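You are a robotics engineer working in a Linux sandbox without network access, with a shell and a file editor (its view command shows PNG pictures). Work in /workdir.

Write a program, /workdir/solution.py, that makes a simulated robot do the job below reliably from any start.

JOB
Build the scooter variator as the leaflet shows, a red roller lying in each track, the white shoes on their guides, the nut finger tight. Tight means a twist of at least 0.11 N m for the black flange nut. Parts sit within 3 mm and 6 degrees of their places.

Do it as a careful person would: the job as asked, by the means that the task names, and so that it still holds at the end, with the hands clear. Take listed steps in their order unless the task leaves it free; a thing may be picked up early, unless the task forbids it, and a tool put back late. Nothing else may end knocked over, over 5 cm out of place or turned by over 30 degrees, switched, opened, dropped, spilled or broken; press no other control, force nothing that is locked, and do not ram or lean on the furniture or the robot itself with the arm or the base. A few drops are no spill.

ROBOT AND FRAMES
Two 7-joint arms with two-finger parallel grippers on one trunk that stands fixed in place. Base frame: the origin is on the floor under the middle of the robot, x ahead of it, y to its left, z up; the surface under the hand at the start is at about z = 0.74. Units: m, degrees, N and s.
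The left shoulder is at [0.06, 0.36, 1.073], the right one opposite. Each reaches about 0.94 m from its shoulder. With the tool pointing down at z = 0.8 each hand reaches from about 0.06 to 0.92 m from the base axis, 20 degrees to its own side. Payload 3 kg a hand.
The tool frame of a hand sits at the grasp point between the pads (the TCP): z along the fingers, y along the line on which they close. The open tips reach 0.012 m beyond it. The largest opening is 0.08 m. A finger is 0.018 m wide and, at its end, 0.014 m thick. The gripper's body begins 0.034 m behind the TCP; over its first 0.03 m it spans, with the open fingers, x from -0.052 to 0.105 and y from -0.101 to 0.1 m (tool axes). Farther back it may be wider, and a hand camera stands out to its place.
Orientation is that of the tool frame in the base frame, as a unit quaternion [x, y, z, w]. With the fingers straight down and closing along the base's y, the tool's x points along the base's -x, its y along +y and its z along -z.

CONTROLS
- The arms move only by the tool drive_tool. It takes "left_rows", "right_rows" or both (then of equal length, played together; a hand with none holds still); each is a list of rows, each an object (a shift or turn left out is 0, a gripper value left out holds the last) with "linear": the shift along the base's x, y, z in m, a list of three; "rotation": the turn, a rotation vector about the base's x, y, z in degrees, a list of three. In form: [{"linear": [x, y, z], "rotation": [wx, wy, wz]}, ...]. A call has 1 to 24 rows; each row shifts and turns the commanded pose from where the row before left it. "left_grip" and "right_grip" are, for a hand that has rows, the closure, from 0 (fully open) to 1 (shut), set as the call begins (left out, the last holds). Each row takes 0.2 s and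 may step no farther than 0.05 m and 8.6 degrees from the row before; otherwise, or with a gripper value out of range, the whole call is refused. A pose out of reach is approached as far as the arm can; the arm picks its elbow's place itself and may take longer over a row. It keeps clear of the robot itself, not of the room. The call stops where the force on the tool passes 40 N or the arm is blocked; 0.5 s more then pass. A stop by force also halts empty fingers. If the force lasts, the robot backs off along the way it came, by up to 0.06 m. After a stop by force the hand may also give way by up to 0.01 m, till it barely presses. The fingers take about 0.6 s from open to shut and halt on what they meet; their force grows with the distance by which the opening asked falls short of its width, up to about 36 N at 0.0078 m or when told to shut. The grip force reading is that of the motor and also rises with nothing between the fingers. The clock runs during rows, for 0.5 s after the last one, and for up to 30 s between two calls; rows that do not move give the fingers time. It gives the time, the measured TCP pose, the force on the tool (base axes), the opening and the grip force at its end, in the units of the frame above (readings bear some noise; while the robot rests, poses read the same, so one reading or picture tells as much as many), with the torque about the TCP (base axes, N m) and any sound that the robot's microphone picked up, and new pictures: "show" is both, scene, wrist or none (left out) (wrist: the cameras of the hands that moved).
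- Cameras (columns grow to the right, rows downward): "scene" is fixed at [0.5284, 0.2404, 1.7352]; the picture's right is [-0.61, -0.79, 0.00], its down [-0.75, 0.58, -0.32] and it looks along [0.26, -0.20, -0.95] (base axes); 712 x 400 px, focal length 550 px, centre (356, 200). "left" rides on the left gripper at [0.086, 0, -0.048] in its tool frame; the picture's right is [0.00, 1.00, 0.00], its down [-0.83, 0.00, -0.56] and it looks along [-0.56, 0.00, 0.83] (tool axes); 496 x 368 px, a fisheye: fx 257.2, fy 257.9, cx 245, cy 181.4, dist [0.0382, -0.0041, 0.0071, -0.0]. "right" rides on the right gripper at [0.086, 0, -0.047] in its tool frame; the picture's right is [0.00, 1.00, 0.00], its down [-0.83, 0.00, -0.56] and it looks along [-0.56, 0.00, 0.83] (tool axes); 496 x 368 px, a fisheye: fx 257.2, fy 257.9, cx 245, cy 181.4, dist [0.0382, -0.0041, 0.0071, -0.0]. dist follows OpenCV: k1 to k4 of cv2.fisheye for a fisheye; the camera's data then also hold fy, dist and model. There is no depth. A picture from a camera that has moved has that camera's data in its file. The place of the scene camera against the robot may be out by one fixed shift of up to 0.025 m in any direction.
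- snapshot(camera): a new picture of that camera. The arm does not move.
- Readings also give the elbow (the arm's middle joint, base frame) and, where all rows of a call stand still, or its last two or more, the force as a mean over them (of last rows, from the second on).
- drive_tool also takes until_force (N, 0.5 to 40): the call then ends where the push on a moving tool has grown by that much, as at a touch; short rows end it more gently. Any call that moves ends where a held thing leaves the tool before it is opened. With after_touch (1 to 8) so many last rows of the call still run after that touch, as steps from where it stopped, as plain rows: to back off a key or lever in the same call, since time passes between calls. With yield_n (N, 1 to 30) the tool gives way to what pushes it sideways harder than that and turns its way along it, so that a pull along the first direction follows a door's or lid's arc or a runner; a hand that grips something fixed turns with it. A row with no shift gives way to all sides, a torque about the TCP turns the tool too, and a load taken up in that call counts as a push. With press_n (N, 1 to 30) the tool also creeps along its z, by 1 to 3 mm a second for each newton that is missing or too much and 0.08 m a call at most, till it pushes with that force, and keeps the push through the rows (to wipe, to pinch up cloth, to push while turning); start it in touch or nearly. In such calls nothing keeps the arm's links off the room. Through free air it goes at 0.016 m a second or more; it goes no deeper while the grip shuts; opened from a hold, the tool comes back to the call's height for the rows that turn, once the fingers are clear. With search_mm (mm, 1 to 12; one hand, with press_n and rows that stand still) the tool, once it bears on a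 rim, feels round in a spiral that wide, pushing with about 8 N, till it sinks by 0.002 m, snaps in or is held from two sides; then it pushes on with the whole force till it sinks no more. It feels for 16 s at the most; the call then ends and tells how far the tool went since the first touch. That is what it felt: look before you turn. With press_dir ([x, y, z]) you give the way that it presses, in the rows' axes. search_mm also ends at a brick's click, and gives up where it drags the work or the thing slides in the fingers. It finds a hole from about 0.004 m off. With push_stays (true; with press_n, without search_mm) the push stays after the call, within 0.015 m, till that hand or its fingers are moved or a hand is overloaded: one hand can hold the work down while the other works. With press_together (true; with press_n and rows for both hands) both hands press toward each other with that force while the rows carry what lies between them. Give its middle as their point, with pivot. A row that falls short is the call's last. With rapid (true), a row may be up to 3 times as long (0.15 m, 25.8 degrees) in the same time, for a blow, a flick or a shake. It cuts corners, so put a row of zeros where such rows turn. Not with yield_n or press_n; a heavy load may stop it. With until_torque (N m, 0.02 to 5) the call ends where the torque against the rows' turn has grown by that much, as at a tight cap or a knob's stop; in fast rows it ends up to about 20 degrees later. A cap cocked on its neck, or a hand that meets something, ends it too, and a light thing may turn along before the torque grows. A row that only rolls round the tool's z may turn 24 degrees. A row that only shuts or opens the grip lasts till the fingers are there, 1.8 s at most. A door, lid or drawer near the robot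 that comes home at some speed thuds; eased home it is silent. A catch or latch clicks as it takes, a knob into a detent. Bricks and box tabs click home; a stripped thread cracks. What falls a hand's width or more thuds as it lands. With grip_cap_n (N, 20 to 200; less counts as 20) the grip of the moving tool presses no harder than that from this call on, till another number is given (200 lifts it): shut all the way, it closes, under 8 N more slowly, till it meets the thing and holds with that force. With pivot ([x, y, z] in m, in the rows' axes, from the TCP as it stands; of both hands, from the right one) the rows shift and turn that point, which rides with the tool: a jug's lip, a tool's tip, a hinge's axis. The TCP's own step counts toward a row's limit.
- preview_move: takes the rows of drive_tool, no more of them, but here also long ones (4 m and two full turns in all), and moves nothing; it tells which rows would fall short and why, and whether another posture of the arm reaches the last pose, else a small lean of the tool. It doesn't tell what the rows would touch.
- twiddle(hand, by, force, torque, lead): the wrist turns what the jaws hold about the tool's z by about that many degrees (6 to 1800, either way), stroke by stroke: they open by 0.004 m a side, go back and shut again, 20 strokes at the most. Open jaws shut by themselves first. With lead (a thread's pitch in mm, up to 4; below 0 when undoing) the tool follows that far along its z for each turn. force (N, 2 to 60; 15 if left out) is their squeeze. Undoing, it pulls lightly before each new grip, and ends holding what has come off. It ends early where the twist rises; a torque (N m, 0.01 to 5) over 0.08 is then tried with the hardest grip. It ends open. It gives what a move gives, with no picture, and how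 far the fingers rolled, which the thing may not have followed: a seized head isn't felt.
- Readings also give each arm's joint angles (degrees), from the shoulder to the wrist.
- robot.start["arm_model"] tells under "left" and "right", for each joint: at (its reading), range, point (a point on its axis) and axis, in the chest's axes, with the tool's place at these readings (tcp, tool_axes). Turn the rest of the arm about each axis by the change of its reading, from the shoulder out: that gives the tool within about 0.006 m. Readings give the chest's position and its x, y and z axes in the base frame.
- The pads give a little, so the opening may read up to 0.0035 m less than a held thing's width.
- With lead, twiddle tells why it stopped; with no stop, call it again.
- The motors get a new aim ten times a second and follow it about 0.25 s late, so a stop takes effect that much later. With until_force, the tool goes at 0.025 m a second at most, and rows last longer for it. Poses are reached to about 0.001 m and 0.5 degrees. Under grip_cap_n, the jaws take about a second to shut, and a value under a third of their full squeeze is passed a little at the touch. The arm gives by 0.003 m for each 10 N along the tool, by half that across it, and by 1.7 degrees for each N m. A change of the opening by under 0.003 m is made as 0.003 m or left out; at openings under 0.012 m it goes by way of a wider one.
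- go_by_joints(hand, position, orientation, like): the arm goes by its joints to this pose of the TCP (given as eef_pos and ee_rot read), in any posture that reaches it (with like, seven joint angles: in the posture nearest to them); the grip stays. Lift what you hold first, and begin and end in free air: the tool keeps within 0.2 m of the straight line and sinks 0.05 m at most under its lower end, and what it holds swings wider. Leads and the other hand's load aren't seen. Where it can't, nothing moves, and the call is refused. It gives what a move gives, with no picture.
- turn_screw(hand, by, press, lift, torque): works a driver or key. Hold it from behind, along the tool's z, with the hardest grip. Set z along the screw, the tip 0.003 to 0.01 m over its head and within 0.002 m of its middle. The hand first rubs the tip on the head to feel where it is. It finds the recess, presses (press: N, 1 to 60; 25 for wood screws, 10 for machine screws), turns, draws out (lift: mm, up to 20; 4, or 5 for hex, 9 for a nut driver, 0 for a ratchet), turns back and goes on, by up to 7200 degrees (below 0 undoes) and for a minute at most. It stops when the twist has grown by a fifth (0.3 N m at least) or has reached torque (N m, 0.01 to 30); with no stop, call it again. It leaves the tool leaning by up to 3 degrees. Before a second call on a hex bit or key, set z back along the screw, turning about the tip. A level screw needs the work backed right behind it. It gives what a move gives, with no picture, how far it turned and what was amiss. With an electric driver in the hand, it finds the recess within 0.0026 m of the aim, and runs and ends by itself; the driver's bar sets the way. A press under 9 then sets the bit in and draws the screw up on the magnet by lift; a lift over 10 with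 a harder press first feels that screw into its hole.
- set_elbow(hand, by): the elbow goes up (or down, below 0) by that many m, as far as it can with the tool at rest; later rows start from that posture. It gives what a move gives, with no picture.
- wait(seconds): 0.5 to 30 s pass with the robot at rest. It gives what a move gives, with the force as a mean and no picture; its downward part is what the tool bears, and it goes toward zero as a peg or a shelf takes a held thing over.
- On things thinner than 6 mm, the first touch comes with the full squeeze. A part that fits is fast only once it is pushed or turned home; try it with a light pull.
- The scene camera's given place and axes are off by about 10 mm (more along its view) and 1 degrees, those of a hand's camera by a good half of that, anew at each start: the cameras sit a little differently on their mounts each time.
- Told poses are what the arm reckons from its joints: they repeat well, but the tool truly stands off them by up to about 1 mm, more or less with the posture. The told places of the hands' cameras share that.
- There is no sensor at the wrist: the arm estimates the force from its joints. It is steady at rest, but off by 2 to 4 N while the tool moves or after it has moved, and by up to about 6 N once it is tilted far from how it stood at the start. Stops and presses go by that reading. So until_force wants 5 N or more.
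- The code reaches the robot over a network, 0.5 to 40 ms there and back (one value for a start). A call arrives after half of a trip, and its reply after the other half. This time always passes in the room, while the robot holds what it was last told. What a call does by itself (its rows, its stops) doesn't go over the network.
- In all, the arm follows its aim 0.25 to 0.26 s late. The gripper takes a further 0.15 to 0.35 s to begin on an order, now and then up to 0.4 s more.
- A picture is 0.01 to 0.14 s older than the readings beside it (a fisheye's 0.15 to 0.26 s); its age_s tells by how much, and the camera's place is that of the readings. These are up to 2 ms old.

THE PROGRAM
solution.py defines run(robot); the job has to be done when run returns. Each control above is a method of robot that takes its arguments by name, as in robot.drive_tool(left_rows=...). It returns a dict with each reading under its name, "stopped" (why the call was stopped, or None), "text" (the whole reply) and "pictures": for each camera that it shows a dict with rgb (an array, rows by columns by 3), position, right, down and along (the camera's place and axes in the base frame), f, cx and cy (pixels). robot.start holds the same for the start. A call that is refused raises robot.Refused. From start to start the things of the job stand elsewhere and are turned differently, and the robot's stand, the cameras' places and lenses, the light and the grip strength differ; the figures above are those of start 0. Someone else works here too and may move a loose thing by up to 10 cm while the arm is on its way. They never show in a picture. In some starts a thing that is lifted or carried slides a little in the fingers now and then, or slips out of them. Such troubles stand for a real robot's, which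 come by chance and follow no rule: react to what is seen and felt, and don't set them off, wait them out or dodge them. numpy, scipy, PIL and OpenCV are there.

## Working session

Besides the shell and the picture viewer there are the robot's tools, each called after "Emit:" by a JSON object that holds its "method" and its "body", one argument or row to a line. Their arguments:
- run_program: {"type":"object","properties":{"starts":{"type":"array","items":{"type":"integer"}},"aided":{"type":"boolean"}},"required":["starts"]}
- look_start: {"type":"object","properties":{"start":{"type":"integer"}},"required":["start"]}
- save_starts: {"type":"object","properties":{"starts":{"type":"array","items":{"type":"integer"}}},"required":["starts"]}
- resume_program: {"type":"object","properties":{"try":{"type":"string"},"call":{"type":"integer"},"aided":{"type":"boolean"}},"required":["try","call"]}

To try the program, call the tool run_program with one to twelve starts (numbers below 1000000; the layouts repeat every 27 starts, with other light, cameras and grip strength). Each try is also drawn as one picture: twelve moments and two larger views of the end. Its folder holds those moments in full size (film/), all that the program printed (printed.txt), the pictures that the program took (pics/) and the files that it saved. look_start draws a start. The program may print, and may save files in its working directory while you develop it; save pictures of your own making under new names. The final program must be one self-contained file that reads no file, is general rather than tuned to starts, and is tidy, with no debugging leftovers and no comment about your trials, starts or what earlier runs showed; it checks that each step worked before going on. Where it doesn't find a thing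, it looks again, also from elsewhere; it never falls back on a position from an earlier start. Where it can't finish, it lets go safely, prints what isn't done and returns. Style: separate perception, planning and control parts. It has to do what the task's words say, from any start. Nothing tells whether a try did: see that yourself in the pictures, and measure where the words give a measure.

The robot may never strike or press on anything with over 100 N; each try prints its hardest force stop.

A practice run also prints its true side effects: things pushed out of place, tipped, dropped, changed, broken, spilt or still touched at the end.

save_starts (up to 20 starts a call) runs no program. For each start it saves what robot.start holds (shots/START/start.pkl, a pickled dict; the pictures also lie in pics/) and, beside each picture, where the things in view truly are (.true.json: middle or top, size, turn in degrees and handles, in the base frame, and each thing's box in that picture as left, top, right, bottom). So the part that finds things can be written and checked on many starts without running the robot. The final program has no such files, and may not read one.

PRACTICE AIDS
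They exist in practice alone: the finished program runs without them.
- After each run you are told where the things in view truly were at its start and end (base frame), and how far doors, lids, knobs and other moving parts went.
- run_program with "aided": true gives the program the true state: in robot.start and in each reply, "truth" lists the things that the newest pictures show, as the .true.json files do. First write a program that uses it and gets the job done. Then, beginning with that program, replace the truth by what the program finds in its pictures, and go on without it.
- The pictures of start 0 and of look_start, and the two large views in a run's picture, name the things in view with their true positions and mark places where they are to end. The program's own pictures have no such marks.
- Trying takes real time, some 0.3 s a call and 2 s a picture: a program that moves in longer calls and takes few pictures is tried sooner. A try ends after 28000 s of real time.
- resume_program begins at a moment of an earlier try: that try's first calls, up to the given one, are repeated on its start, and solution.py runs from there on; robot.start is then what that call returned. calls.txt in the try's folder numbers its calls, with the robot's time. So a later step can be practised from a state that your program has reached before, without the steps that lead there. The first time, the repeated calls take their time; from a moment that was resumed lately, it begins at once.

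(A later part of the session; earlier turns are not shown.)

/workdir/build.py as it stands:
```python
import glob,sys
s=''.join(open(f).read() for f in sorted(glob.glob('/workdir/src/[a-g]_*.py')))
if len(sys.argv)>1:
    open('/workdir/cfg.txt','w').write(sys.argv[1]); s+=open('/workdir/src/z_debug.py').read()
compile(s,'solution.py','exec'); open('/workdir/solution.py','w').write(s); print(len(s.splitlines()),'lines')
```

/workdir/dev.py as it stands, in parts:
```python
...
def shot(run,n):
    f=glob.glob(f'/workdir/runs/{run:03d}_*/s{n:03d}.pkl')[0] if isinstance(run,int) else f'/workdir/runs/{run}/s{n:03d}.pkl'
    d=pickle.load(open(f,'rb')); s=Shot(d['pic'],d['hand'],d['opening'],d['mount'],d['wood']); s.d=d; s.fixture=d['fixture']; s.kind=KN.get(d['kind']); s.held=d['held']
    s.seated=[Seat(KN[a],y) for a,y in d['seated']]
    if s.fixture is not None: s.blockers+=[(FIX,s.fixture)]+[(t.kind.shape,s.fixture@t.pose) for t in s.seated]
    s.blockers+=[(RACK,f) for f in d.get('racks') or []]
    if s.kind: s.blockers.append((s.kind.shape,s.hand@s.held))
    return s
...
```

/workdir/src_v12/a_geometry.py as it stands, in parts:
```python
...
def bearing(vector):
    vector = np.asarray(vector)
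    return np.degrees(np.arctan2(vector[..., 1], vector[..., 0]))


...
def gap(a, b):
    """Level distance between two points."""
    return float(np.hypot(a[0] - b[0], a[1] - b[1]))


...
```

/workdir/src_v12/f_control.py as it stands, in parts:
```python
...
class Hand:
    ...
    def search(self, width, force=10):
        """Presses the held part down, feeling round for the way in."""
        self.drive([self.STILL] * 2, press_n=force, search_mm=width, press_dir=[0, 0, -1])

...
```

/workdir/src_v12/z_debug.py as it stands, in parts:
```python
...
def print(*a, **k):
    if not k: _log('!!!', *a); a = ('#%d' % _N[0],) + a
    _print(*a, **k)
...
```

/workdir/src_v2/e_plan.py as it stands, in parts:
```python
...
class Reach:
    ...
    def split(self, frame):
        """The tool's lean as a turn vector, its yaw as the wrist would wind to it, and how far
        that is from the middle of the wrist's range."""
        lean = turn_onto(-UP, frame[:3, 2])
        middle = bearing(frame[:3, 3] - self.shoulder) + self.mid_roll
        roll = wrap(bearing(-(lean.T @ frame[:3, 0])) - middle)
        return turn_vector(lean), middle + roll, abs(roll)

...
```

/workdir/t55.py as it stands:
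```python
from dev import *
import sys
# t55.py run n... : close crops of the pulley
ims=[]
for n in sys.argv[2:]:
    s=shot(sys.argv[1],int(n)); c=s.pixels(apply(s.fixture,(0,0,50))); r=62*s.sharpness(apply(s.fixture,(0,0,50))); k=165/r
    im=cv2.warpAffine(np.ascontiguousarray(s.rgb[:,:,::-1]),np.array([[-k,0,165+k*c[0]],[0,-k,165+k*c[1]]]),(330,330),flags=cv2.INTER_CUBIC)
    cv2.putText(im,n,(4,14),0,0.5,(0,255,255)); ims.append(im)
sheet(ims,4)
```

Emit:
{"method": "resume_program", "body": {
  "try": "049_start90",
  "call": 104,
  "aided": true
}}

```text
start 90: the program crashed; ended at 307 s after 36 calls; force stops 2, the hardest at 45 N; side effects: va roller0 is still touched; picture: runs/057_start90/film.png
truly, at the start (base frame, m): pulley sleeve middle [0.662, -0.08, 0.761], turned -66.0 degrees; ramp plate middle [0.838, -0.074, 0.747], turned -93.0 degrees; red roller weight middle [0.755, 0.38, 0.757], turned -90.0 degrees; red roller weight middle [0.749, 0.306, 0.757], turned -90.0 degrees; red roller weight middle [0.755, 0.28, 0.757], turned -90.0 degrees; red roller weight middle [0.853, 0.358, 0.757], turned -90.0 degrees; red roller weight middle [0.855, 0.33, 0.757], turned -90.0 degrees; red roller weight middle [0.855, 0.28, 0.757], turned -90.0 degrees; white guide shoe middle [0.891, -0.186, 0.749], turned -5.0 degrees; white guide shoe middle [0.649, -0.201, 0.749], turned 13.0 degrees; white guide shoe middle [0.77, -0.168, 0.749], turned -23.0 degrees; black flange nut middle [0.812, -0.278, 0.746], turned -117.0 degrees
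truly, at the end (base frame, m): pulley sleeve middle [0.785, 0.06, 0.773], turned 8.0 degrees; ramp plate middle [0.838, -0.074, 0.747], turned -93.0 degrees; red roller weight middle [0.81, 0.077, 0.785], turned -129.0 degrees; red roller weight middle [0.749, 0.306, 0.757], turned -90.0 degrees; red roller weight middle [0.755, 0.28, 0.757], turned -90.0 degrees; red roller weight middle [0.853, 0.358, 0.757], turned -90.0 degrees; red roller weight middle [0.855, 0.33, 0.757], turned -90.0 degrees; red roller weight middle [0.855, 0.28, 0.757], turned -90.0 degrees; white guide shoe middle [0.891, -0.186, 0.749], turned -5.0 degrees; white guide shoe middle [0.649, -0.201, 0.749], turned 13.0 degrees; white guide shoe middle [0.77, -0.168, 0.749], turned -23.0 degrees; black flange nut middle [0.812, -0.278, 0.746], turned -117.0 degrees; leaflet middle [1.05, 0.148, 0.873], turned -78.0 degrees; black damper rubber middle [0.685, -0.492, 0.754], turned -90.0 degrees; black damper rubber middle [0.685, -0.577, 0.754], turned -90.0 degrees; black damper rubber middle [0.81, -0.492, 0.754], turned -90.0 degrees
stray 24.9 15.2 41.9 axis 0.48 -0.62 0.63 seated 1
pinch touch 52.6 shut 55.2 w 0.0 lifted w 0.0
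stray 25.8 15.9 42.8 axis 0.40 -0.65 0.64 seated 1
3 20 6 touch 45.9 end 44.0
stray 25.3 17.0 43.4 axis 0.42 -0.78 0.47 seated 1
3 20 7 touch 43.9 end 44.1
Traceback (most recent call last):
  File "solution.py", line 2482, in run
    try: hook(job)
         ~~~~^^^^^
  File "<string>", line 23, in hook
  File "solution.py", line 1818, in rise
    self.move(shifted(self.pose, height * UP))
    ~~~~~~~~~^^^^^^^^^^^^^^^^^^^^^^^^^^^^^^^^^
  File "solution.py", line 1805, in move
    raise Setback(f"the {self.side} hand was stopped on its way")
<run_path>.Setback: the left hand was stopped on its way
```

```bash
cd /workdir; cut -c1-220 runs/057_start90/log.txt | grep -v "evidence\|known\|show=wrist" | tail -42; python t55.py 057_start90 $(ls runs/057_start90/s1*.pkl | sed 's/.*s\([0-9]*\).pkl/\1/' | tail -8)
```

```text
=== recover roller 30 call 104 clock None
  #105 l 3 left_grip=0.47 | 804.0 71.1 836.7 F -0.4 -0.5 -0.9 w42.2  
  #106 l 2 | 801.0 68.7 866.3 F 0.9 -1.4 -1.5 w42.2  
  #107 l 7 left_grip=0.0 | 769.6 45.3 902.0 F 0.2 -1.8 0.0 w80.0  
inspect 804.0 71.1 836.7 230
  #109 l 6 left_grip=0.0 | 761.2 23.0 876.4 F 0.5 0.8 -1.7 w80.0  
 fixture 0.2 0.3 -0.0 / 0.0 0.0 0.0 0.82
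  #111 l 11 left_grip=0.0 | 783.3 58.1 873.0 F 0.4 -0.3 -2.0 w80.0  
 fixture -0.1 -0.4 -0.0 / 0.0 0.1 0.0 0.81
 seen roller -1 809.6 75.5 781.9 0.71 true 0.4 -0.5 3.1 yaw -109
compared
  #113 l 18 left_grip=0.6 | 804.8 73.4 846.8 F 0.5 0.0 -0.2 w31.7  
  #114 l 2 | 804.8 73.6 811.7 F -0.6 -1.0 -0.3 w31.7  
  #115 l 9 til_force=5 | 805.7 73.6 804.6 F 0.2 -0.2 -0.5 w31.7 stopped in row 5 (left hand): the force on the tool changed by as much as was asked; the c 
  #116 l 3 left_grip=1.0 | 806.6 74.1 807.2 F -0.1 -1.0 3.7 w0.0  
  #117 l 7 til_force=15 | 805.5 73.2 829.6 F 1.5 -0.7 -1.3 w0.0  
  #119 l 3 | 805.5 74.0 875.1 F 0.7 -0.9 0.7 w0.0  
  #120 l 24 left_grip=0.0 | 762.5 23.3 877.3 F 1.7 -0.2 -2.7 w80.0  
  #121 l 2 left_grip=0.0 | 760.9 22.0 876.9 F 1.3 -1.6 -2.4 w80.0  
 fixture -0.1 0.1 -0.0 / 0.0 0.0 -0.0 0.80
  #123 l 11 left_grip=0.0 | 783.2 58.7 873.1 F 0.4 -0.9 0.3 w80.0  
 fixture 0.0 -0.6 0.1 / 0.0 0.1 -0.0 0.81
 seen roller -1 810.5 76.1 782.9 0.78 true 0.5 -0.1 2.1 yaw -114
compared
  #125 l 18 left_grip=0.75 | 803.7 75.4 847.4 F 1.5 -1.4 0.5 w20.2  
  #126 l 2 | 802.7 76.3 810.9 F 0.1 -0.7 -0.8 w20.2  
  #127 l 9 til_force=5 | 803.3 75.4 797.9 F 0.6 -1.9 -0.9 w20.2 stopped in row 8 (left hand): the force on the tool changed by as much as was asked; the c 
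  #128 l 2 press_n=8 search_mm=3 | 804.3 74.8 796.0 F 2.2 -1.3 6.1 w20.3  
  #129 l 3 | 802.8 75.5 836.3 F 0.2 -2.2 -0.1 w20.2  
  #130 l 2 | 804.1 74.9 840.9 F 1.2 -1.1 0.3 w20.2  
  #131 l 24 left_grip=0.0 | 765.2 26.2 869.5 F 0.0 -1.0 -2.5 w80.0  
  #132 l 3 left_grip=0.0 | 761.8 22.6 877.9 F -0.2 0.6 -1.1 w80.0  
 fixture -0.0 0.0 -0.1 / -0.0 0.0 0.1 0.83
  #134 l 11 left_grip=0.0 | 783.3 59.1 872.8 F 2.1 1.3 -0.5 w80.0  
 fixture 0.0 -0.2 0.0 / 0.0 0.0 0.1 0.82
 seen roller -1 810.1 77.3 783.4 0.85 true -0.1 -0.3 1.6 yaw -131
compared
  #136 l 18 left_grip=0.75 | 803.5 74.6 847.1 F 0.2 -0.9 1.0 w19.9  
  #137 l 2 | 803.6 74.3 811.6 F 0.6 0.1 0.1 w19.9  
  #138 l 9 til_force=5 | 804.4 75.0 795.9 F 1.2 -0.2 0.0 w19.9 stopped in row 9 (left hand): the force on the tool changed by as much as was asked; the c 
  #139 l 2 press_n=8 search_mm=3 | 804.0 74.1 796.1 F -3.6 -0.2 -0.2 w19.8 stopped in row 2 (left hand): the force on the tool passed its limit at 45 N (the readings 
  #140 l 3 | 803.6 74.6 796.5 F 3.0 -0.3 -1.1 w18.5 stopped in row 2 (left hand): the force on the tool passed its limit at 40 N (the readings 
```

View /workdir/tmp/a.png

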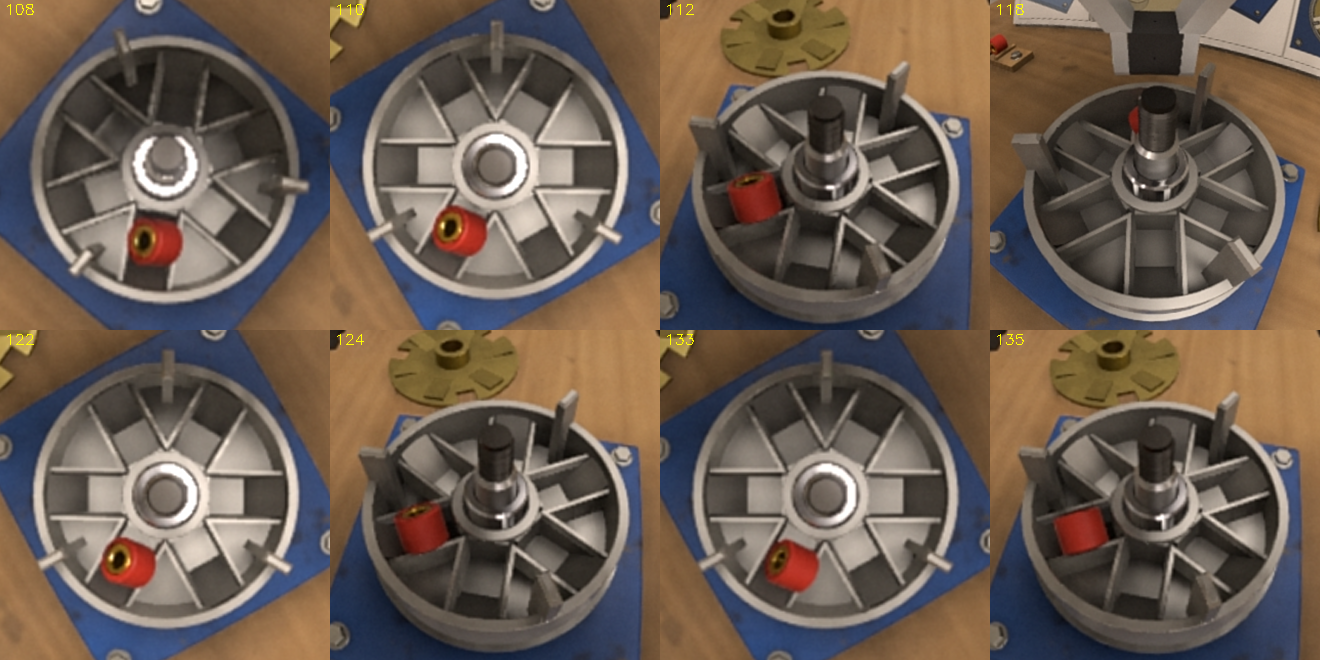

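```bash
cd /workdir; cp -r src src_v13; python build.py "{}"
```

```text
2487 lines
```

Emit:
{"method": "run_program", "body": {
  "starts": [94,108,109,110,111,112,113,114],
  "aided": true
}}

```text
start 94: the program ran to its end; ended at 901 s after 392 calls; force stops 0; side effects: none; picture: runs/058_start94/film.png
truly, at the start (base frame, m): pulley sleeve middle [0.705, -0.043, 0.761], turned -81.0 degrees; ramp plate middle [0.849, -0.114, 0.747], turned -81.0 degrees; red roller weight middle [0.754, 0.38, 0.757], turned -90.0 degrees; red roller weight middle [0.755, 0.299, 0.757], turned -91.0 degrees; red roller weight middle [0.755, 0.28, 0.757], turned -90.0 degrees; red roller weight middle [0.853, 0.38, 0.757], turned -90.0 degrees; red roller weight middle [0.85, 0.33, 0.757], turned -90.0 degrees; red roller weight middle [0.855, 0.28, 0.757], turned -90.0 degrees; white guide shoe middle [0.668, -0.151, 0.749], turned -3.0 degrees; white guide shoe middle [0.745, -0.141, 0.749], turned 18.0 degrees; white guide shoe middle [0.717, -0.224, 0.749], turned -3.0 degrees; black flange nut middle [0.898, -0.253, 0.746], turned -97.0 degrees
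truly, at the end (base frame, m): ramp plate middle [0.785, 0.06, 0.801], turned 29.0 degrees; red roller weight middle [0.762, 0.047, 0.778], turned 30.0 degrees; white guide shoe middle [0.825, 0.06, 0.799], turned -1.0 degrees; white guide shoe middle [0.766, 0.095, 0.799], turned 120.0 degrees; white guide shoe middle [0.765, 0.026, 0.799], turned -120.0 degrees; black flange nut middle [0.785, 0.06, 0.815], turned 59.0 degrees; black damper rubber middle [0.685, -0.492, 0.754], turned -90.0 degrees; black damper rubber middle [0.685, -0.577, 0.754], turned -90.0 degrees; black damper rubber middle [0.81, -0.492, 0.754], turned -90.0 degrees; black damper rubber middle [0.81, -0.577, 0.754], turned -90.0 degrees
#391 The variator is built and its nut is tight.

start 108: the program ran to its end; ended at 880 s after 382 calls; force stops 0; side effects: none; picture: runs/058_start108/film.png
truly, at the start (base frame, m): pulley sleeve middle [0.665, -0.001, 0.761], turned -65.0 degrees; ramp plate middle [0.869, -0.165, 0.747], turned -63.0 degrees; red roller weight middle [0.755, 0.38, 0.757], turned -90.0 degrees; red roller weight middle [0.755, 0.33, 0.757], turned -90.0 degrees; red roller weight middle [0.755, 0.28, 0.757], turned -90.0 degrees; red roller weight middle [0.855, 0.38, 0.757], turned -90.0 degrees; red roller weight middle [0.848, 0.33, 0.757], turned -90.0 degrees; red roller weight middle [0.855, 0.28, 0.757], turned -90.0 degrees; white guide shoe middle [0.679, -0.193, 0.749], turned -14.0 degrees; white guide shoe middle [0.664, -0.239, 0.749], turned 26.0 degrees; white guide shoe middle [0.741, -0.312, 0.749], turned 25.0 degrees; black flange nut middle [0.91, -0.28, 0.746], turned -77.0 degrees; black damper rubber middle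 [0.685, -0.492, 0.754], turned -90.0 degrees; black damper rubber middle [0.81, -0.492, 0.754], turned -90.0 degrees
truly, at the end (base frame, m): ramp plate middle [0.785, 0.06, 0.801], turned 150.0 degrees; red roller weight middle [0.762, 0.047, 0.778], turned 30.0 degrees; white guide shoe middle [0.825, 0.06, 0.799], turned 0.0 degrees; white guide shoe middle [0.765, 0.026, 0.799], turned -121.0 degrees; white guide shoe middle [0.765, 0.095, 0.799], turned 119.0 degrees; black flange nut middle [0.785, 0.06, 0.815], turned 61.0 degrees; black damper rubber middle [0.685, -0.492, 0.754], turned -90.0 degrees; black damper rubber middle [0.685, -0.577, 0.754], turned -90.0 degrees; black damper rubber middle [0.81, -0.492, 0.754], turned -90.0 degrees; black damper rubber middle [0.81, -0.577, 0.754], turned -90.0 degrees
#381 The variator is built and its nut is tight.

start 109: the program ran to its end; ended at 955 s after 423 calls; force stops 0; side effects: none; picture: runs/058_start109/film.png
truly, at the start (base frame, m): pulley sleeve middle [0.767, -0.12, 0.761], turned -127.0 degrees; ramp plate middle [0.901, -0.122, 0.747], turned -83.0 degrees; red roller weight middle [0.759, 0.351, 0.757], turned 90.0 degrees; red roller weight middle [0.755, 0.33, 0.757], turned -90.0 degrees; red roller weight middle [0.763, 0.304, 0.757], turned -90.0 degrees; red roller weight middle [0.851, 0.38, 0.757], turned -90.0 degrees; red roller weight middle [0.855, 0.33, 0.757], turned -90.0 degrees; red roller weight middle [0.855, 0.28, 0.757], turned -90.0 degrees; white guide shoe middle [0.691, -0.11, 0.749], turned 5.0 degrees; white guide shoe middle [0.72, -0.23, 0.749], turned 28.0 degrees; white guide shoe middle [0.653, -0.206, 0.749],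 turned 24.0 degrees; black flange nut middle [0.793, -0.207, 0.746], turned -92.0 degrees
truly, at the end (base frame, m): ramp plate middle [0.785, 0.06, 0.801], turned 29.0 degrees; white guide shoe middle [0.825, 0.06, 0.799], turned -1.0 degrees; white guide shoe middle [0.765, 0.026, 0.799], turned -120.0 degrees; white guide shoe middle [0.766, 0.095, 0.799], turned 120.0 degrees; black flange nut middle [0.785, 0.06, 0.815], turned 0.0 degrees; black damper rubber middle [0.685, -0.492, 0.754], turned -90.0 degrees; black damper rubber middle [0.685, -0.577, 0.754], turned -90.0 degrees; black damper rubber middle [0.81, -0.492, 0.754], turned -90.0 degrees; black damper rubber middle [0.81, -0.577, 0.754], turned -90.0 degrees
#192 Setback: the roller slipped out of the fingers.
#422 The variator is built and its nut is tight.

start 110: the program ran to its end; ended at 944 s after 399 calls; force stops 0; side effects: none; picture: runs/058_start110/film.png
truly, at the start (base frame, m): pulley sleeve middle [0.683, -0.128, 0.761], turned -104.0 degrees; ramp plate middle [0.828, -0.126, 0.747], turned -90.0 degrees; red roller weight middle [0.755, 0.38, 0.757], turned -90.0 degrees; red roller weight middle [0.755, 0.33, 0.757], turned -90.0 degrees; red roller weight middle [0.754, 0.28, 0.757], turned -90.0 degrees; red roller weight middle [0.855, 0.38, 0.757], turned -90.0 degrees; red roller weight middle [0.857, 0.33, 0.757], turned -90.0 degrees; red roller weight middle [0.857, 0.287, 0.757], turned -87.0 degrees; white guide shoe middle [0.711, -0.201, 0.749], turned 17.0 degrees; white guide shoe middle [0.745, -0.123, 0.749], turned -2.0 degrees; white guide shoe middle [0.769, -0.292, 0.749], turned 3.0 degrees; black flange nut middle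 [0.712, -0.263, 0.746], turned -102.0 degrees
truly, at the end (base frame, m): ramp plate middle [0.785, 0.06, 0.801], turned 29.0 degrees; white guide shoe middle [0.825, 0.06, 0.799], turned -1.0 degrees; white guide shoe middle [0.766, 0.095, 0.799], turned 120.0 degrees; white guide shoe middle [0.765, 0.026, 0.799], turned -120.0 degrees; black flange nut middle [0.785, 0.06, 0.815], turned 2.0 degrees; black damper rubber middle [0.685, -0.492, 0.754], turned -90.0 degrees; black damper rubber middle [0.685, -0.577, 0.754], turned -90.0 degrees; black damper rubber middle [0.81, -0.492, 0.754], turned -90.0 degrees; black damper rubber middle [0.81, -0.577, 0.754], turned -90.0 degrees
#398 The variator is built and its nut is tight.

start 111: the program ran to its end; ended at 831 s after 363 calls; force stops 0; side effects: none; picture: runs/058_start111/film.png
truly, at the start (base frame, m): pulley sleeve middle [0.68, -0.001, 0.761], turned -67.0 degrees; ramp plate middle [0.831, -0.164, 0.747], turned -87.0 degrees; red roller weight middle [0.755, 0.38, 0.757], turned -90.0 degrees; red roller weight middle [0.755, 0.33, 0.757], turned -90.0 degrees; red roller weight middle [0.755, 0.28, 0.757], turned -90.0 degrees; red roller weight middle [0.854, 0.38, 0.757], turned -90.0 degrees; red roller weight middle [0.855, 0.33, 0.757], turned -90.0 degrees; red roller weight middle [0.855, 0.28, 0.757], turned -90.0 degrees; white guide shoe middle [0.706, -0.107, 0.749], turned -3.0 degrees; white guide shoe middle [0.7, -0.232, 0.749], turned -10.0 degrees; white guide shoe middle [0.656, -0.162, 0.749], turned 1.0 degrees; black flange nut middle [0.916, -0.199, 0.746], turned -82.0 degrees
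truly, at the end (base frame, m): ramp plate middle [0.785, 0.06, 0.801], turned 29.0 degrees; red roller weight middle [0.762, 0.047, 0.778], turned 30.0 degrees; white guide shoe middle [0.766, 0.095, 0.799], turned 120.0 degrees; white guide shoe middle [0.765, 0.026, 0.799], turned -121.0 degrees; white guide shoe middle [0.825, 0.06, 0.799], turned 0.0 degrees; black flange nut middle [0.785, 0.06, 0.815], turned -2.0 degrees; black damper rubber middle [0.685, -0.492, 0.754], turned -90.0 degrees; black damper rubber middle [0.685, -0.577, 0.754], turned -90.0 degrees; black damper rubber middle [0.81, -0.492, 0.754], turned -90.0 degrees; black damper rubber middle [0.81, -0.577, 0.754], turned -90.0 degrees
#362 The variator is built and its nut is tight.

start 112: the program ran to its end; ended at 885 s after 384 calls; force stops 0; side effects: none; picture: runs/058_start112/film.png
truly, at the start (base frame, m): pulley sleeve middle [0.616, 0.034, 0.761], turned -83.0 degrees; ramp plate middle [0.869, -0.152, 0.747], turned -75.0 degrees; red roller weight middle [0.755, 0.38, 0.757], turned -90.0 degrees; red roller weight middle [0.755, 0.33, 0.757], turned -90.0 degrees; red roller weight middle [0.755, 0.28, 0.757], turned -90.0 degrees; red roller weight middle [0.855, 0.38, 0.757], turned -90.0 degrees; red roller weight middle [0.855, 0.33, 0.757], turned -90.0 degrees; red roller weight middle [0.856, 0.28, 0.757], turned -90.0 degrees; white guide shoe middle [0.74, -0.063, 0.749], turned 2.0 degrees; white guide shoe middle [0.656, -0.118, 0.749], turned 26.0 degrees; white guide shoe middle [0.625, -0.274, 0.749], turned 10.0 degrees; black flange nut middle [0.762, -0.312, 0.746], turned -68.0 degrees
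truly, at the end (base frame, m): ramp plate middle [0.785, 0.06, 0.801], turned 30.0 degrees; white guide shoe middle [0.766, 0.095, 0.799], turned 120.0 degrees; white guide shoe middle [0.825, 0.06, 0.799], turned 0.0 degrees; white guide shoe middle [0.765, 0.026, 0.799], turned -121.0 degrees; black flange nut middle [0.785, 0.06, 0.815], turned 2.0 degrees; black damper rubber middle [0.685, -0.492, 0.754], turned -90.0 degrees; black damper rubber middle [0.685, -0.577, 0.754], turned -90.0 degrees; black damper rubber middle [0.81, -0.492, 0.754], turned -90.0 degrees; black damper rubber middle [0.81, -0.577, 0.754], turned -90.0 degrees
#383 The variator is built and its nut is tight.

start 113: the program ran to its end; ended at 1084 s after 449 calls; force stops 0; side effects: none; picture: runs/058_start113/film.png
truly, at the start (base frame, m): pulley sleeve middle [0.693, -0.102, 0.761], turned -64.0 degrees; ramp plate middle [0.854, -0.076, 0.747], turned -82.0 degrees; red roller weight middle [0.755, 0.38, 0.757], turned -90.0 degrees; red roller weight middle [0.755, 0.33, 0.757], turned -90.0 degrees; red roller weight middle [0.755, 0.28, 0.757], turned -90.0 degrees; red roller weight middle [0.855, 0.38, 0.757], turned -90.0 degrees; red roller weight middle [0.855, 0.33, 0.757], turned -90.0 degrees; red roller weight middle [0.855, 0.28, 0.757], turned -90.0 degrees; white guide shoe middle [0.624, -0.149, 0.749], turned -34.0 degrees; white guide shoe middle [0.716, -0.169, 0.749], turned 36.0 degrees; white guide shoe middle [0.781, -0.238, 0.749], turned 27.0 degrees; black flange nut middle [0.831, -0.276, 0.746], turned -92.0 degrees
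truly, at the end (base frame, m): ramp plate middle [0.785, 0.06, 0.801], turned 29.0 degrees; red roller weight middle [0.762, 0.047, 0.778], turned 30.0 degrees; white guide shoe middle [0.825, 0.06, 0.799], turned -1.0 degrees; white guide shoe middle [0.765, 0.095, 0.799], turned 120.0 degrees; white guide shoe middle [0.765, 0.026, 0.799], turned -120.0 degrees; black flange nut middle [0.785, 0.06, 0.815], turned 60.0 degrees; black damper rubber middle [0.685, -0.492, 0.754], turned -90.0 degrees; black damper rubber middle [0.685, -0.577, 0.754], turned -90.0 degrees; black damper rubber middle [0.81, -0.492, 0.754], turned -90.0 degrees; black damper rubber middle [0.81, -0.577, 0.754], turned -90.0 degrees
#314 Setback: the shoe slipped out of the fingers.
#448 The variator is built and its nut is tight.

start 114: the program ran to its end; ended at 936 s after 402 calls; force stops 0; side effects: none; picture: runs/058_start114/film.png
truly, at the start (base frame, m): pulley sleeve middle [0.702, -0.082, 0.761], turned -79.0 degrees; ramp plate middle [0.852, -0.157, 0.747], turned -79.0 degrees; red roller weight middle [0.755, 0.38, 0.757], turned -90.0 degrees; red roller weight middle [0.755, 0.33, 0.757], turned -90.0 degrees; red roller weight middle [0.755, 0.28, 0.757], turned -90.0 degrees; red roller weight middle [0.855, 0.38, 0.757], turned -90.0 degrees; red roller weight middle [0.855, 0.33, 0.757], turned -90.0 degrees; red roller weight middle [0.849, 0.28, 0.757], turned -90.0 degrees; white guide shoe middle [0.63, -0.117, 0.749], turned -34.0 degrees; white guide shoe middle [0.794, -0.247, 0.749], turned -22.0 degrees; white guide shoe middle [0.707, -0.269, 0.749], turned -17.0 degrees; black flange nut middle [0.878, -0.264,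 0.746], turned -64.0 degrees; black damper rubber middle [0.685, -0.492, 0.754], turned -90.0 degrees
truly, at the end (base frame, m): ramp plate middle [0.785, 0.06, 0.801], turned 29.0 degrees; white guide shoe middle [0.766, 0.094, 0.799], turned 120.0 degrees; white guide shoe middle [0.765, 0.026, 0.799], turned -121.0 degrees; white guide shoe middle [0.825, 0.06, 0.799], turned -1.0 degrees; black flange nut middle [0.785, 0.06, 0.815], turned 58.0 degrees; black damper rubber middle [0.685, -0.492, 0.754], turned -90.0 degrees; black damper rubber middle [0.685, -0.577, 0.754], turned -90.0 degrees; black damper rubber middle [0.81, -0.492, 0.754], turned -90.0 degrees; black damper rubber middle [0.81, -0.577, 0.754], turned -90.0 degrees
#401 The variator is built and its nut is tight.
```

```bash
cd /workdir; cat dr.py; cat > t63.py <<'E'
from dev import *
import sys,re
for d in sorted(glob.glob('/workdir/runs/'+sys.argv[1]+'_*')):
    L=open(d+'/log.txt').read(); n=int(re.search(r'=== fit ramp plate \d+ call (\d+)',L).group(1))
    s=shot(d.split('/')[-1],n-2); T=[t for t in s.d['truth'] if 'roller' in t['name'] or 'sleeve' in t['name']]
    print(d[-8:],*['%s r%.0f a%.0f z%.0f y%d'%(t['name'][:3],gap(np.array(t['centre'])*1e3,(785,60)),bearing(np.array(t['centre'])*1e3-(785,60,0)),t['centre'][2]*1e3,t['yaw']) for t in T],sep=' | ')
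    print('     ',re.findall(r'evidence roller \d+ 2 ([-\d.]+)',L)[-6:],re.findall(r'end; real time.*',L))
E
python t63.py 058
```

```text
import sys,glob,re
# where drops happened and what became known
for f in sorted(glob.glob(f'runs/{sys.argv[1]}*/log.txt')):
    L=open(f).read().split('\n'); print(f[5:-8],[l for l in L if l.startswith('end')])
    for i,l in enumerate(L):
        if 'slipped out' in l:
            forced=[k for k in range(max(0,i-5),i) if 'DROP' in L[k]]
            c=[x for x in L[forced[0]:i] if x.startswith('  #')][0] if forced else L[i-1]
            k=l[17:20]; kn=[x for x in L[i:i+40] if x.startswith('known')][1:2]
            print('  ',k,L[forced[0]][12:] if forced else 'REAL',c.split()[0],c.split('|')[1].split('F')[0],'->',' '.join(w for w in ''.join(kn).split() if w[:3]==k and not re.search(r'\((75|85)\d,\d+,75[6-9]',w)))
            if len(sys.argv)>2:
                for x in L[i:]:
                    if x.startswith(('pick','put',' seen')): print('        ',x[:110])
                    if x.startswith(' evidence') and x.split()[-2]=='1': break
start108 | pul r0 a0 z773 y69 | red r26 a29 z778 y30 | red r26 a90 z778 y-90 | red r26 a148 z778 y-30 | red r26 a-92 z778 y-90 | red r26 a-151 z778 y30 | red r26 a-29 z778 y-30
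      ['0.72', '0.72', '0.64', '0.72', '0.71', '0.73'] ['end; real time 559 clock 880.0']
start109 | pul r0 a0 z773 y64 | red r26 a90 z778 y-89 | red r26 a149 z778 y-30 | red r26 a29 z778 y-150 | red r26 a-152 z778 y30 | red r26 a-90 z778 y90 | red r26 a-31 z778 y150
      ['0.73', '0.69', '0.68', '0.67', '0.69', '0.72'] ['end; real time 635 clock 954.5']
start110 | pul r0 a0 z773 y-73 | red r26 a32 z778 y30 | red r26 a88 z778 y-90 | red r26 a149 z778 y-30 | red r26 a-151 z778 y30 | red r26 a-90 z778 y-89 | red r26 a-29 z778 y-30
      ['0.73', '0.72', '0.67', '0.69', '0.69', '0.73'] ['end; real time 656 clock 944.4']
start111 | pul r0 a0 z773 y113 | red r26 a28 z778 y-150 | red r26 a90 z778 y-90 | red r26 a149 z778 y-30 | red r26 a-151 z778 y30 | red r26 a-90 z778 y-90 | red r26 a-31 z778 y150
      ['0.74', '0.75', '0.73', '0.73', '0.75', '0.74'] ['end; real time 558 clock 831.2']
start112 | pul r0 a0 z773 y98 | red r26 a90 z778 y-90 | red r26 a29 z778 y-150 | red r26 a149 z778 y-30 | red r26 a-151 z778 y30 | red r26 a-90 z778 y90 | red r26 a-31 z778 y-30
      ['0.70', '0.70', '0.68', '0.68', '0.70', '0.73'] ['end; real time 597 clock 884.7']
start113 | pul r0 a0 z773 y-64 | red r26 a151 z778 y150 | red r26 a29 z778 y-150 | red r26 a90 z778 y-90 | red r26 a-29 z778 y150 | red r26 a-90 z778 y-90 | red r26 a-151 z778 y30
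      ['0.70', '0.74', '0.68', '0.68', '0.73', '0.69'] ['end; real time 723 clock 1084.3']
start114 | pul r0 a0 z773 y130 | red r26 a149 z778 y-30 | red r26 a88 z778 y-90 | red r26 a31 z778 y-150 | red r26 a-31 z778 y150 | red r26 a-90 z778 y-90 | red r26 a-149 z778 y30
      ['0.73', '0.74', '0.69', '0.68', '0.74', '0.70'] ['end; real time 629 clock 936.0']
_start94 | pul r0 a0 z773 y99 | red r26 a149 z778 y-30 | red r26 a88 z778 y-90 | red r26 a31 z778 y-150 | red r26 a-90 z778 y-90 | red r26 a-151 z778 y30 | red r26 a-31 z778 y150
      ['0.74', '0.73', '0.71', '0.71', '0.75', '0.74'] ['end; real time 592 clock 901.0']
```

View /workdir/runs/058_start113/film.png

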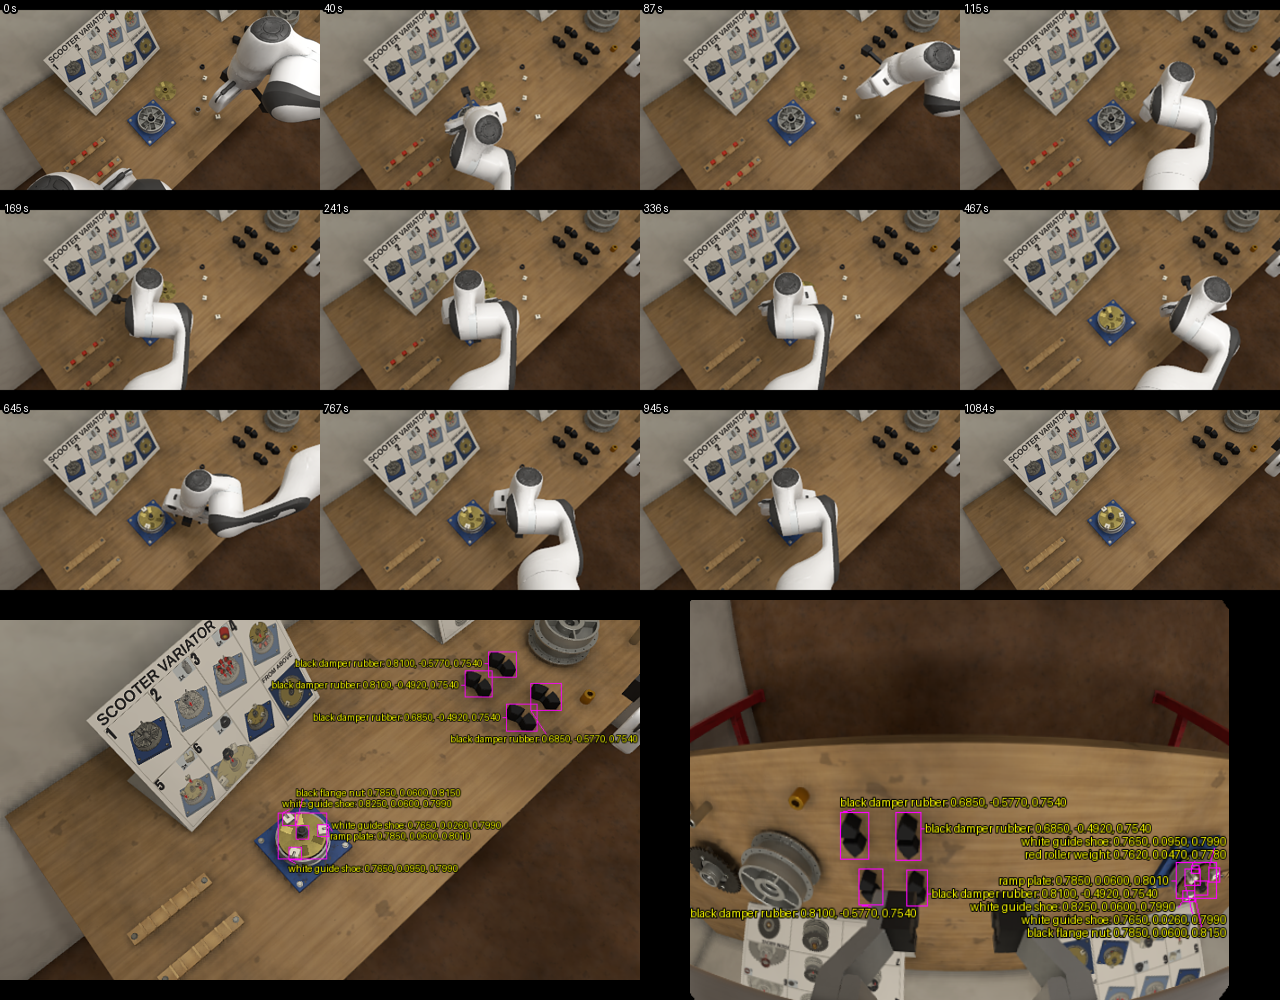

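```bash
cd /workdir; for s in 108 113; do grep -A60 "=== fit nut" runs/058_start$s/log.txt | tail -0; tail -32 runs/058_start$s/log.txt | grep -v "fixture\|show=" | cut -c1-330; echo; done; grep -h "twiddle" runs/058_*/log.txt | cut -d'|' -f2 | cut -c40-300
```

```text
  #360 l 2 | 785.7 59.5 841.9 F -2.4 1.0 0.6 w16.2  
  #361 l 2 | 785.6 59.6 841.8 F 1.5 -1.0 -1.8 w16.2  
  #362 l 4 til_force=7 | 785.2 59.6 832.9 F -0.3 -0.9 1.0 w16.2 stopped in row 4 (left hand): the force on the tool changed by as much as was asked; the c 
  #363 l twiddle by=1800 force=20 torque=0.3 lead=1.25 | 785.0 59.8 831.2 F 0.6 -0.2 1.2 w26.7  
  #364 l twiddle by=1800 force=20 torque=0.3 lead=1.25 | 784.8 59.6 829.8 F -0.9 -1.2 1.5 w27.3  
  #365 l twiddle by=1800 force=20 torque=0.3 lead=1.25 | 784.8 59.4 829.7 F 1.8 -1.1 0.6 w27.0 the twist at the wrist rose to the torque asked for 
  #366 l 3 left_grip=0.59 | 784.8 59.4 829.6 F 1.7 -1.1 0.7 w32.9  
  #367 l 3 | 784.8 59.4 874.9 F -0.9 -1.8 -0.5 w32.9  
  #368 l 3 left_grip=0.38 | 784.9 59.4 874.8 F -0.9 -1.7 -0.6 w50.0  
 evidence nut 0 1 0.84
  #370 l 4 left_grip=0.0 | 780.7 50.4 867.5 F 0.2 -2.1 0.0 w79.9  
  #372 l 12 left_grip=0.64 | 785.6 59.3 846.5 F 0.2 0.2 -1.9 w29.4  
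  #373 l 6 til_force=8 | 785.8 59.3 825.9 F -0.4 -2.1 2.3 w29.4  
  #374 l 7 rip_cap_n=30 left_grip=1.0 | 785.7 59.3 825.9 F -2.2 -0.2 2.7 w16.5  
  #375 l 8 | 785.8 59.0 825.9 F 1.1 -0.6 0.1 w17.3  
  #376 l 3 rip_cap_n=200 left_grip=0.64 | 785.8 59.0 825.9 F 0.6 -0.3 0.2 w28.4  
  #377 l 3 | 785.5 59.1 865.6 F 0.0 0.7 -1.4 w28.4  
  #378 l 17 left_grip=0.0 | 759.9 19.2 868.0 F 1.0 -0.5 -0.6 w79.9  
  #380 l 9 left_grip=0.0 | 780.9 50.0 868.3 F 0.0 -0.1 0.7 w79.9  
 evidence nut 0 2 0.72
!!! The variator is built and its nut is tight.
  #382 l 16 | 500.1 420.2 1003.7 F -0.8 -0.1 0.1 w79.9  
end; real time 559 clock 880.0

  #426 l 2 | 785.9 59.5 840.5 F 0.8 -0.6 -0.7 w16.4  
  #427 l 4 til_force=7 | 786.0 59.7 838.3 F 1.2 0.1 0.1 w16.4 stopped in row 2 (left hand): the force on the tool changed by as much as was asked; the c 
  #428 l 3 til_force=7 | 785.8 59.9 837.9 F 0.4 1.5 0.1 w16.4 stopped in row 2 (left hand): the force on the tool changed by as much as was asked; the c 
  #429 l 2 press_n=10 search_mm=2 | 785.0 59.5 831.7 F 1.6 1.5 1.0 w16.4 stopped in row 2 (left hand): it sank and bears again, or is held from two sides; the comm 
  #430 l twiddle by=1800 force=20 torque=0.3 lead=1.25 | 785.0 59.3 828.4 F 0.3 -0.1 -1.5 w26.8  
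  #431 l twiddle by=1800 force=20 torque=0.3 lead=1.25 | 784.3 59.9 825.8 F 0.2 0.3 0.2 w27.6  
  #432 l twiddle by=1800 force=20 torque=0.3 lead=1.25 | 784.8 60.0 826.6 F 0.9 -0.2 -0.3 w30.4 the twist at the wrist rose to the torque asked for 
  #433 l 3 left_grip=0.55 | 784.7 60.0 826.5 F 1.0 -0.2 -0.4 w36.4  
  #434 l 3 | 784.7 59.7 871.8 F -0.4 -0.2 -0.2 w36.4  
  #435 l 3 left_grip=0.38 | 784.7 59.6 871.7 F -0.4 -0.2 -0.3 w50.4  
 evidence nut 0 1 0.83
  #437 l 3 left_grip=0.0 | 784.6 62.0 879.3 F 0.7 0.2 -0.4 w80.0  
  #439 l 9 left_grip=0.64 | 784.4 59.0 845.2 F 2.0 0.4 0.5 w29.2  
  #440 l 6 til_force=8 | 785.4 59.7 824.6 F 0.5 0.7 0.7 w29.2  
  #441 l 7 rip_cap_n=30 left_grip=1.0 | 785.1 59.4 824.5 F -0.6 0.7 0.5 w16.4  
  #442 l 8 | 785.0 59.4 824.5 F -1.8 0.9 1.2 w17.6  
  #443 l 3 rip_cap_n=200 left_grip=0.65 | 785.0 59.4 824.6 F -0.7 0.1 -0.4 w28.6  
  #444 l 3 | 785.0 59.3 864.9 F -0.3 0.5 0.1 w28.6  
  #445 l 17 left_grip=0.0 | 764.2 21.4 884.2 F 0.4 1.2 -0.9 w80.0  
  #447 l 11 left_grip=0.0 | 784.9 62.3 878.5 F 0.9 0.7 -0.1 w80.0  
 evidence nut 0 2 0.74
!!! The variator is built and its nut is tight.
  #449 l 14 | 499.8 419.6 1003.4 F -0.4 0.5 0.1 w80.0  
end; real time 723 clock 1084.3

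 
  
the twist at the wrist rose to the torque asked for 

 
 the twist at the wrist rose to the torque asked for 
 
  
 the twist at the wrist rose to the torque asked for 

 
he twist at the wrist rose to the torque asked for 

he twist at the wrist rose to the torque asked for 
  

 the twist at the wrist rose to the torque asked for 
  
  
he twist at the wrist rose to the torque asked for 
  
  
5 the twist at the wrist rose to the torque asked for 
```

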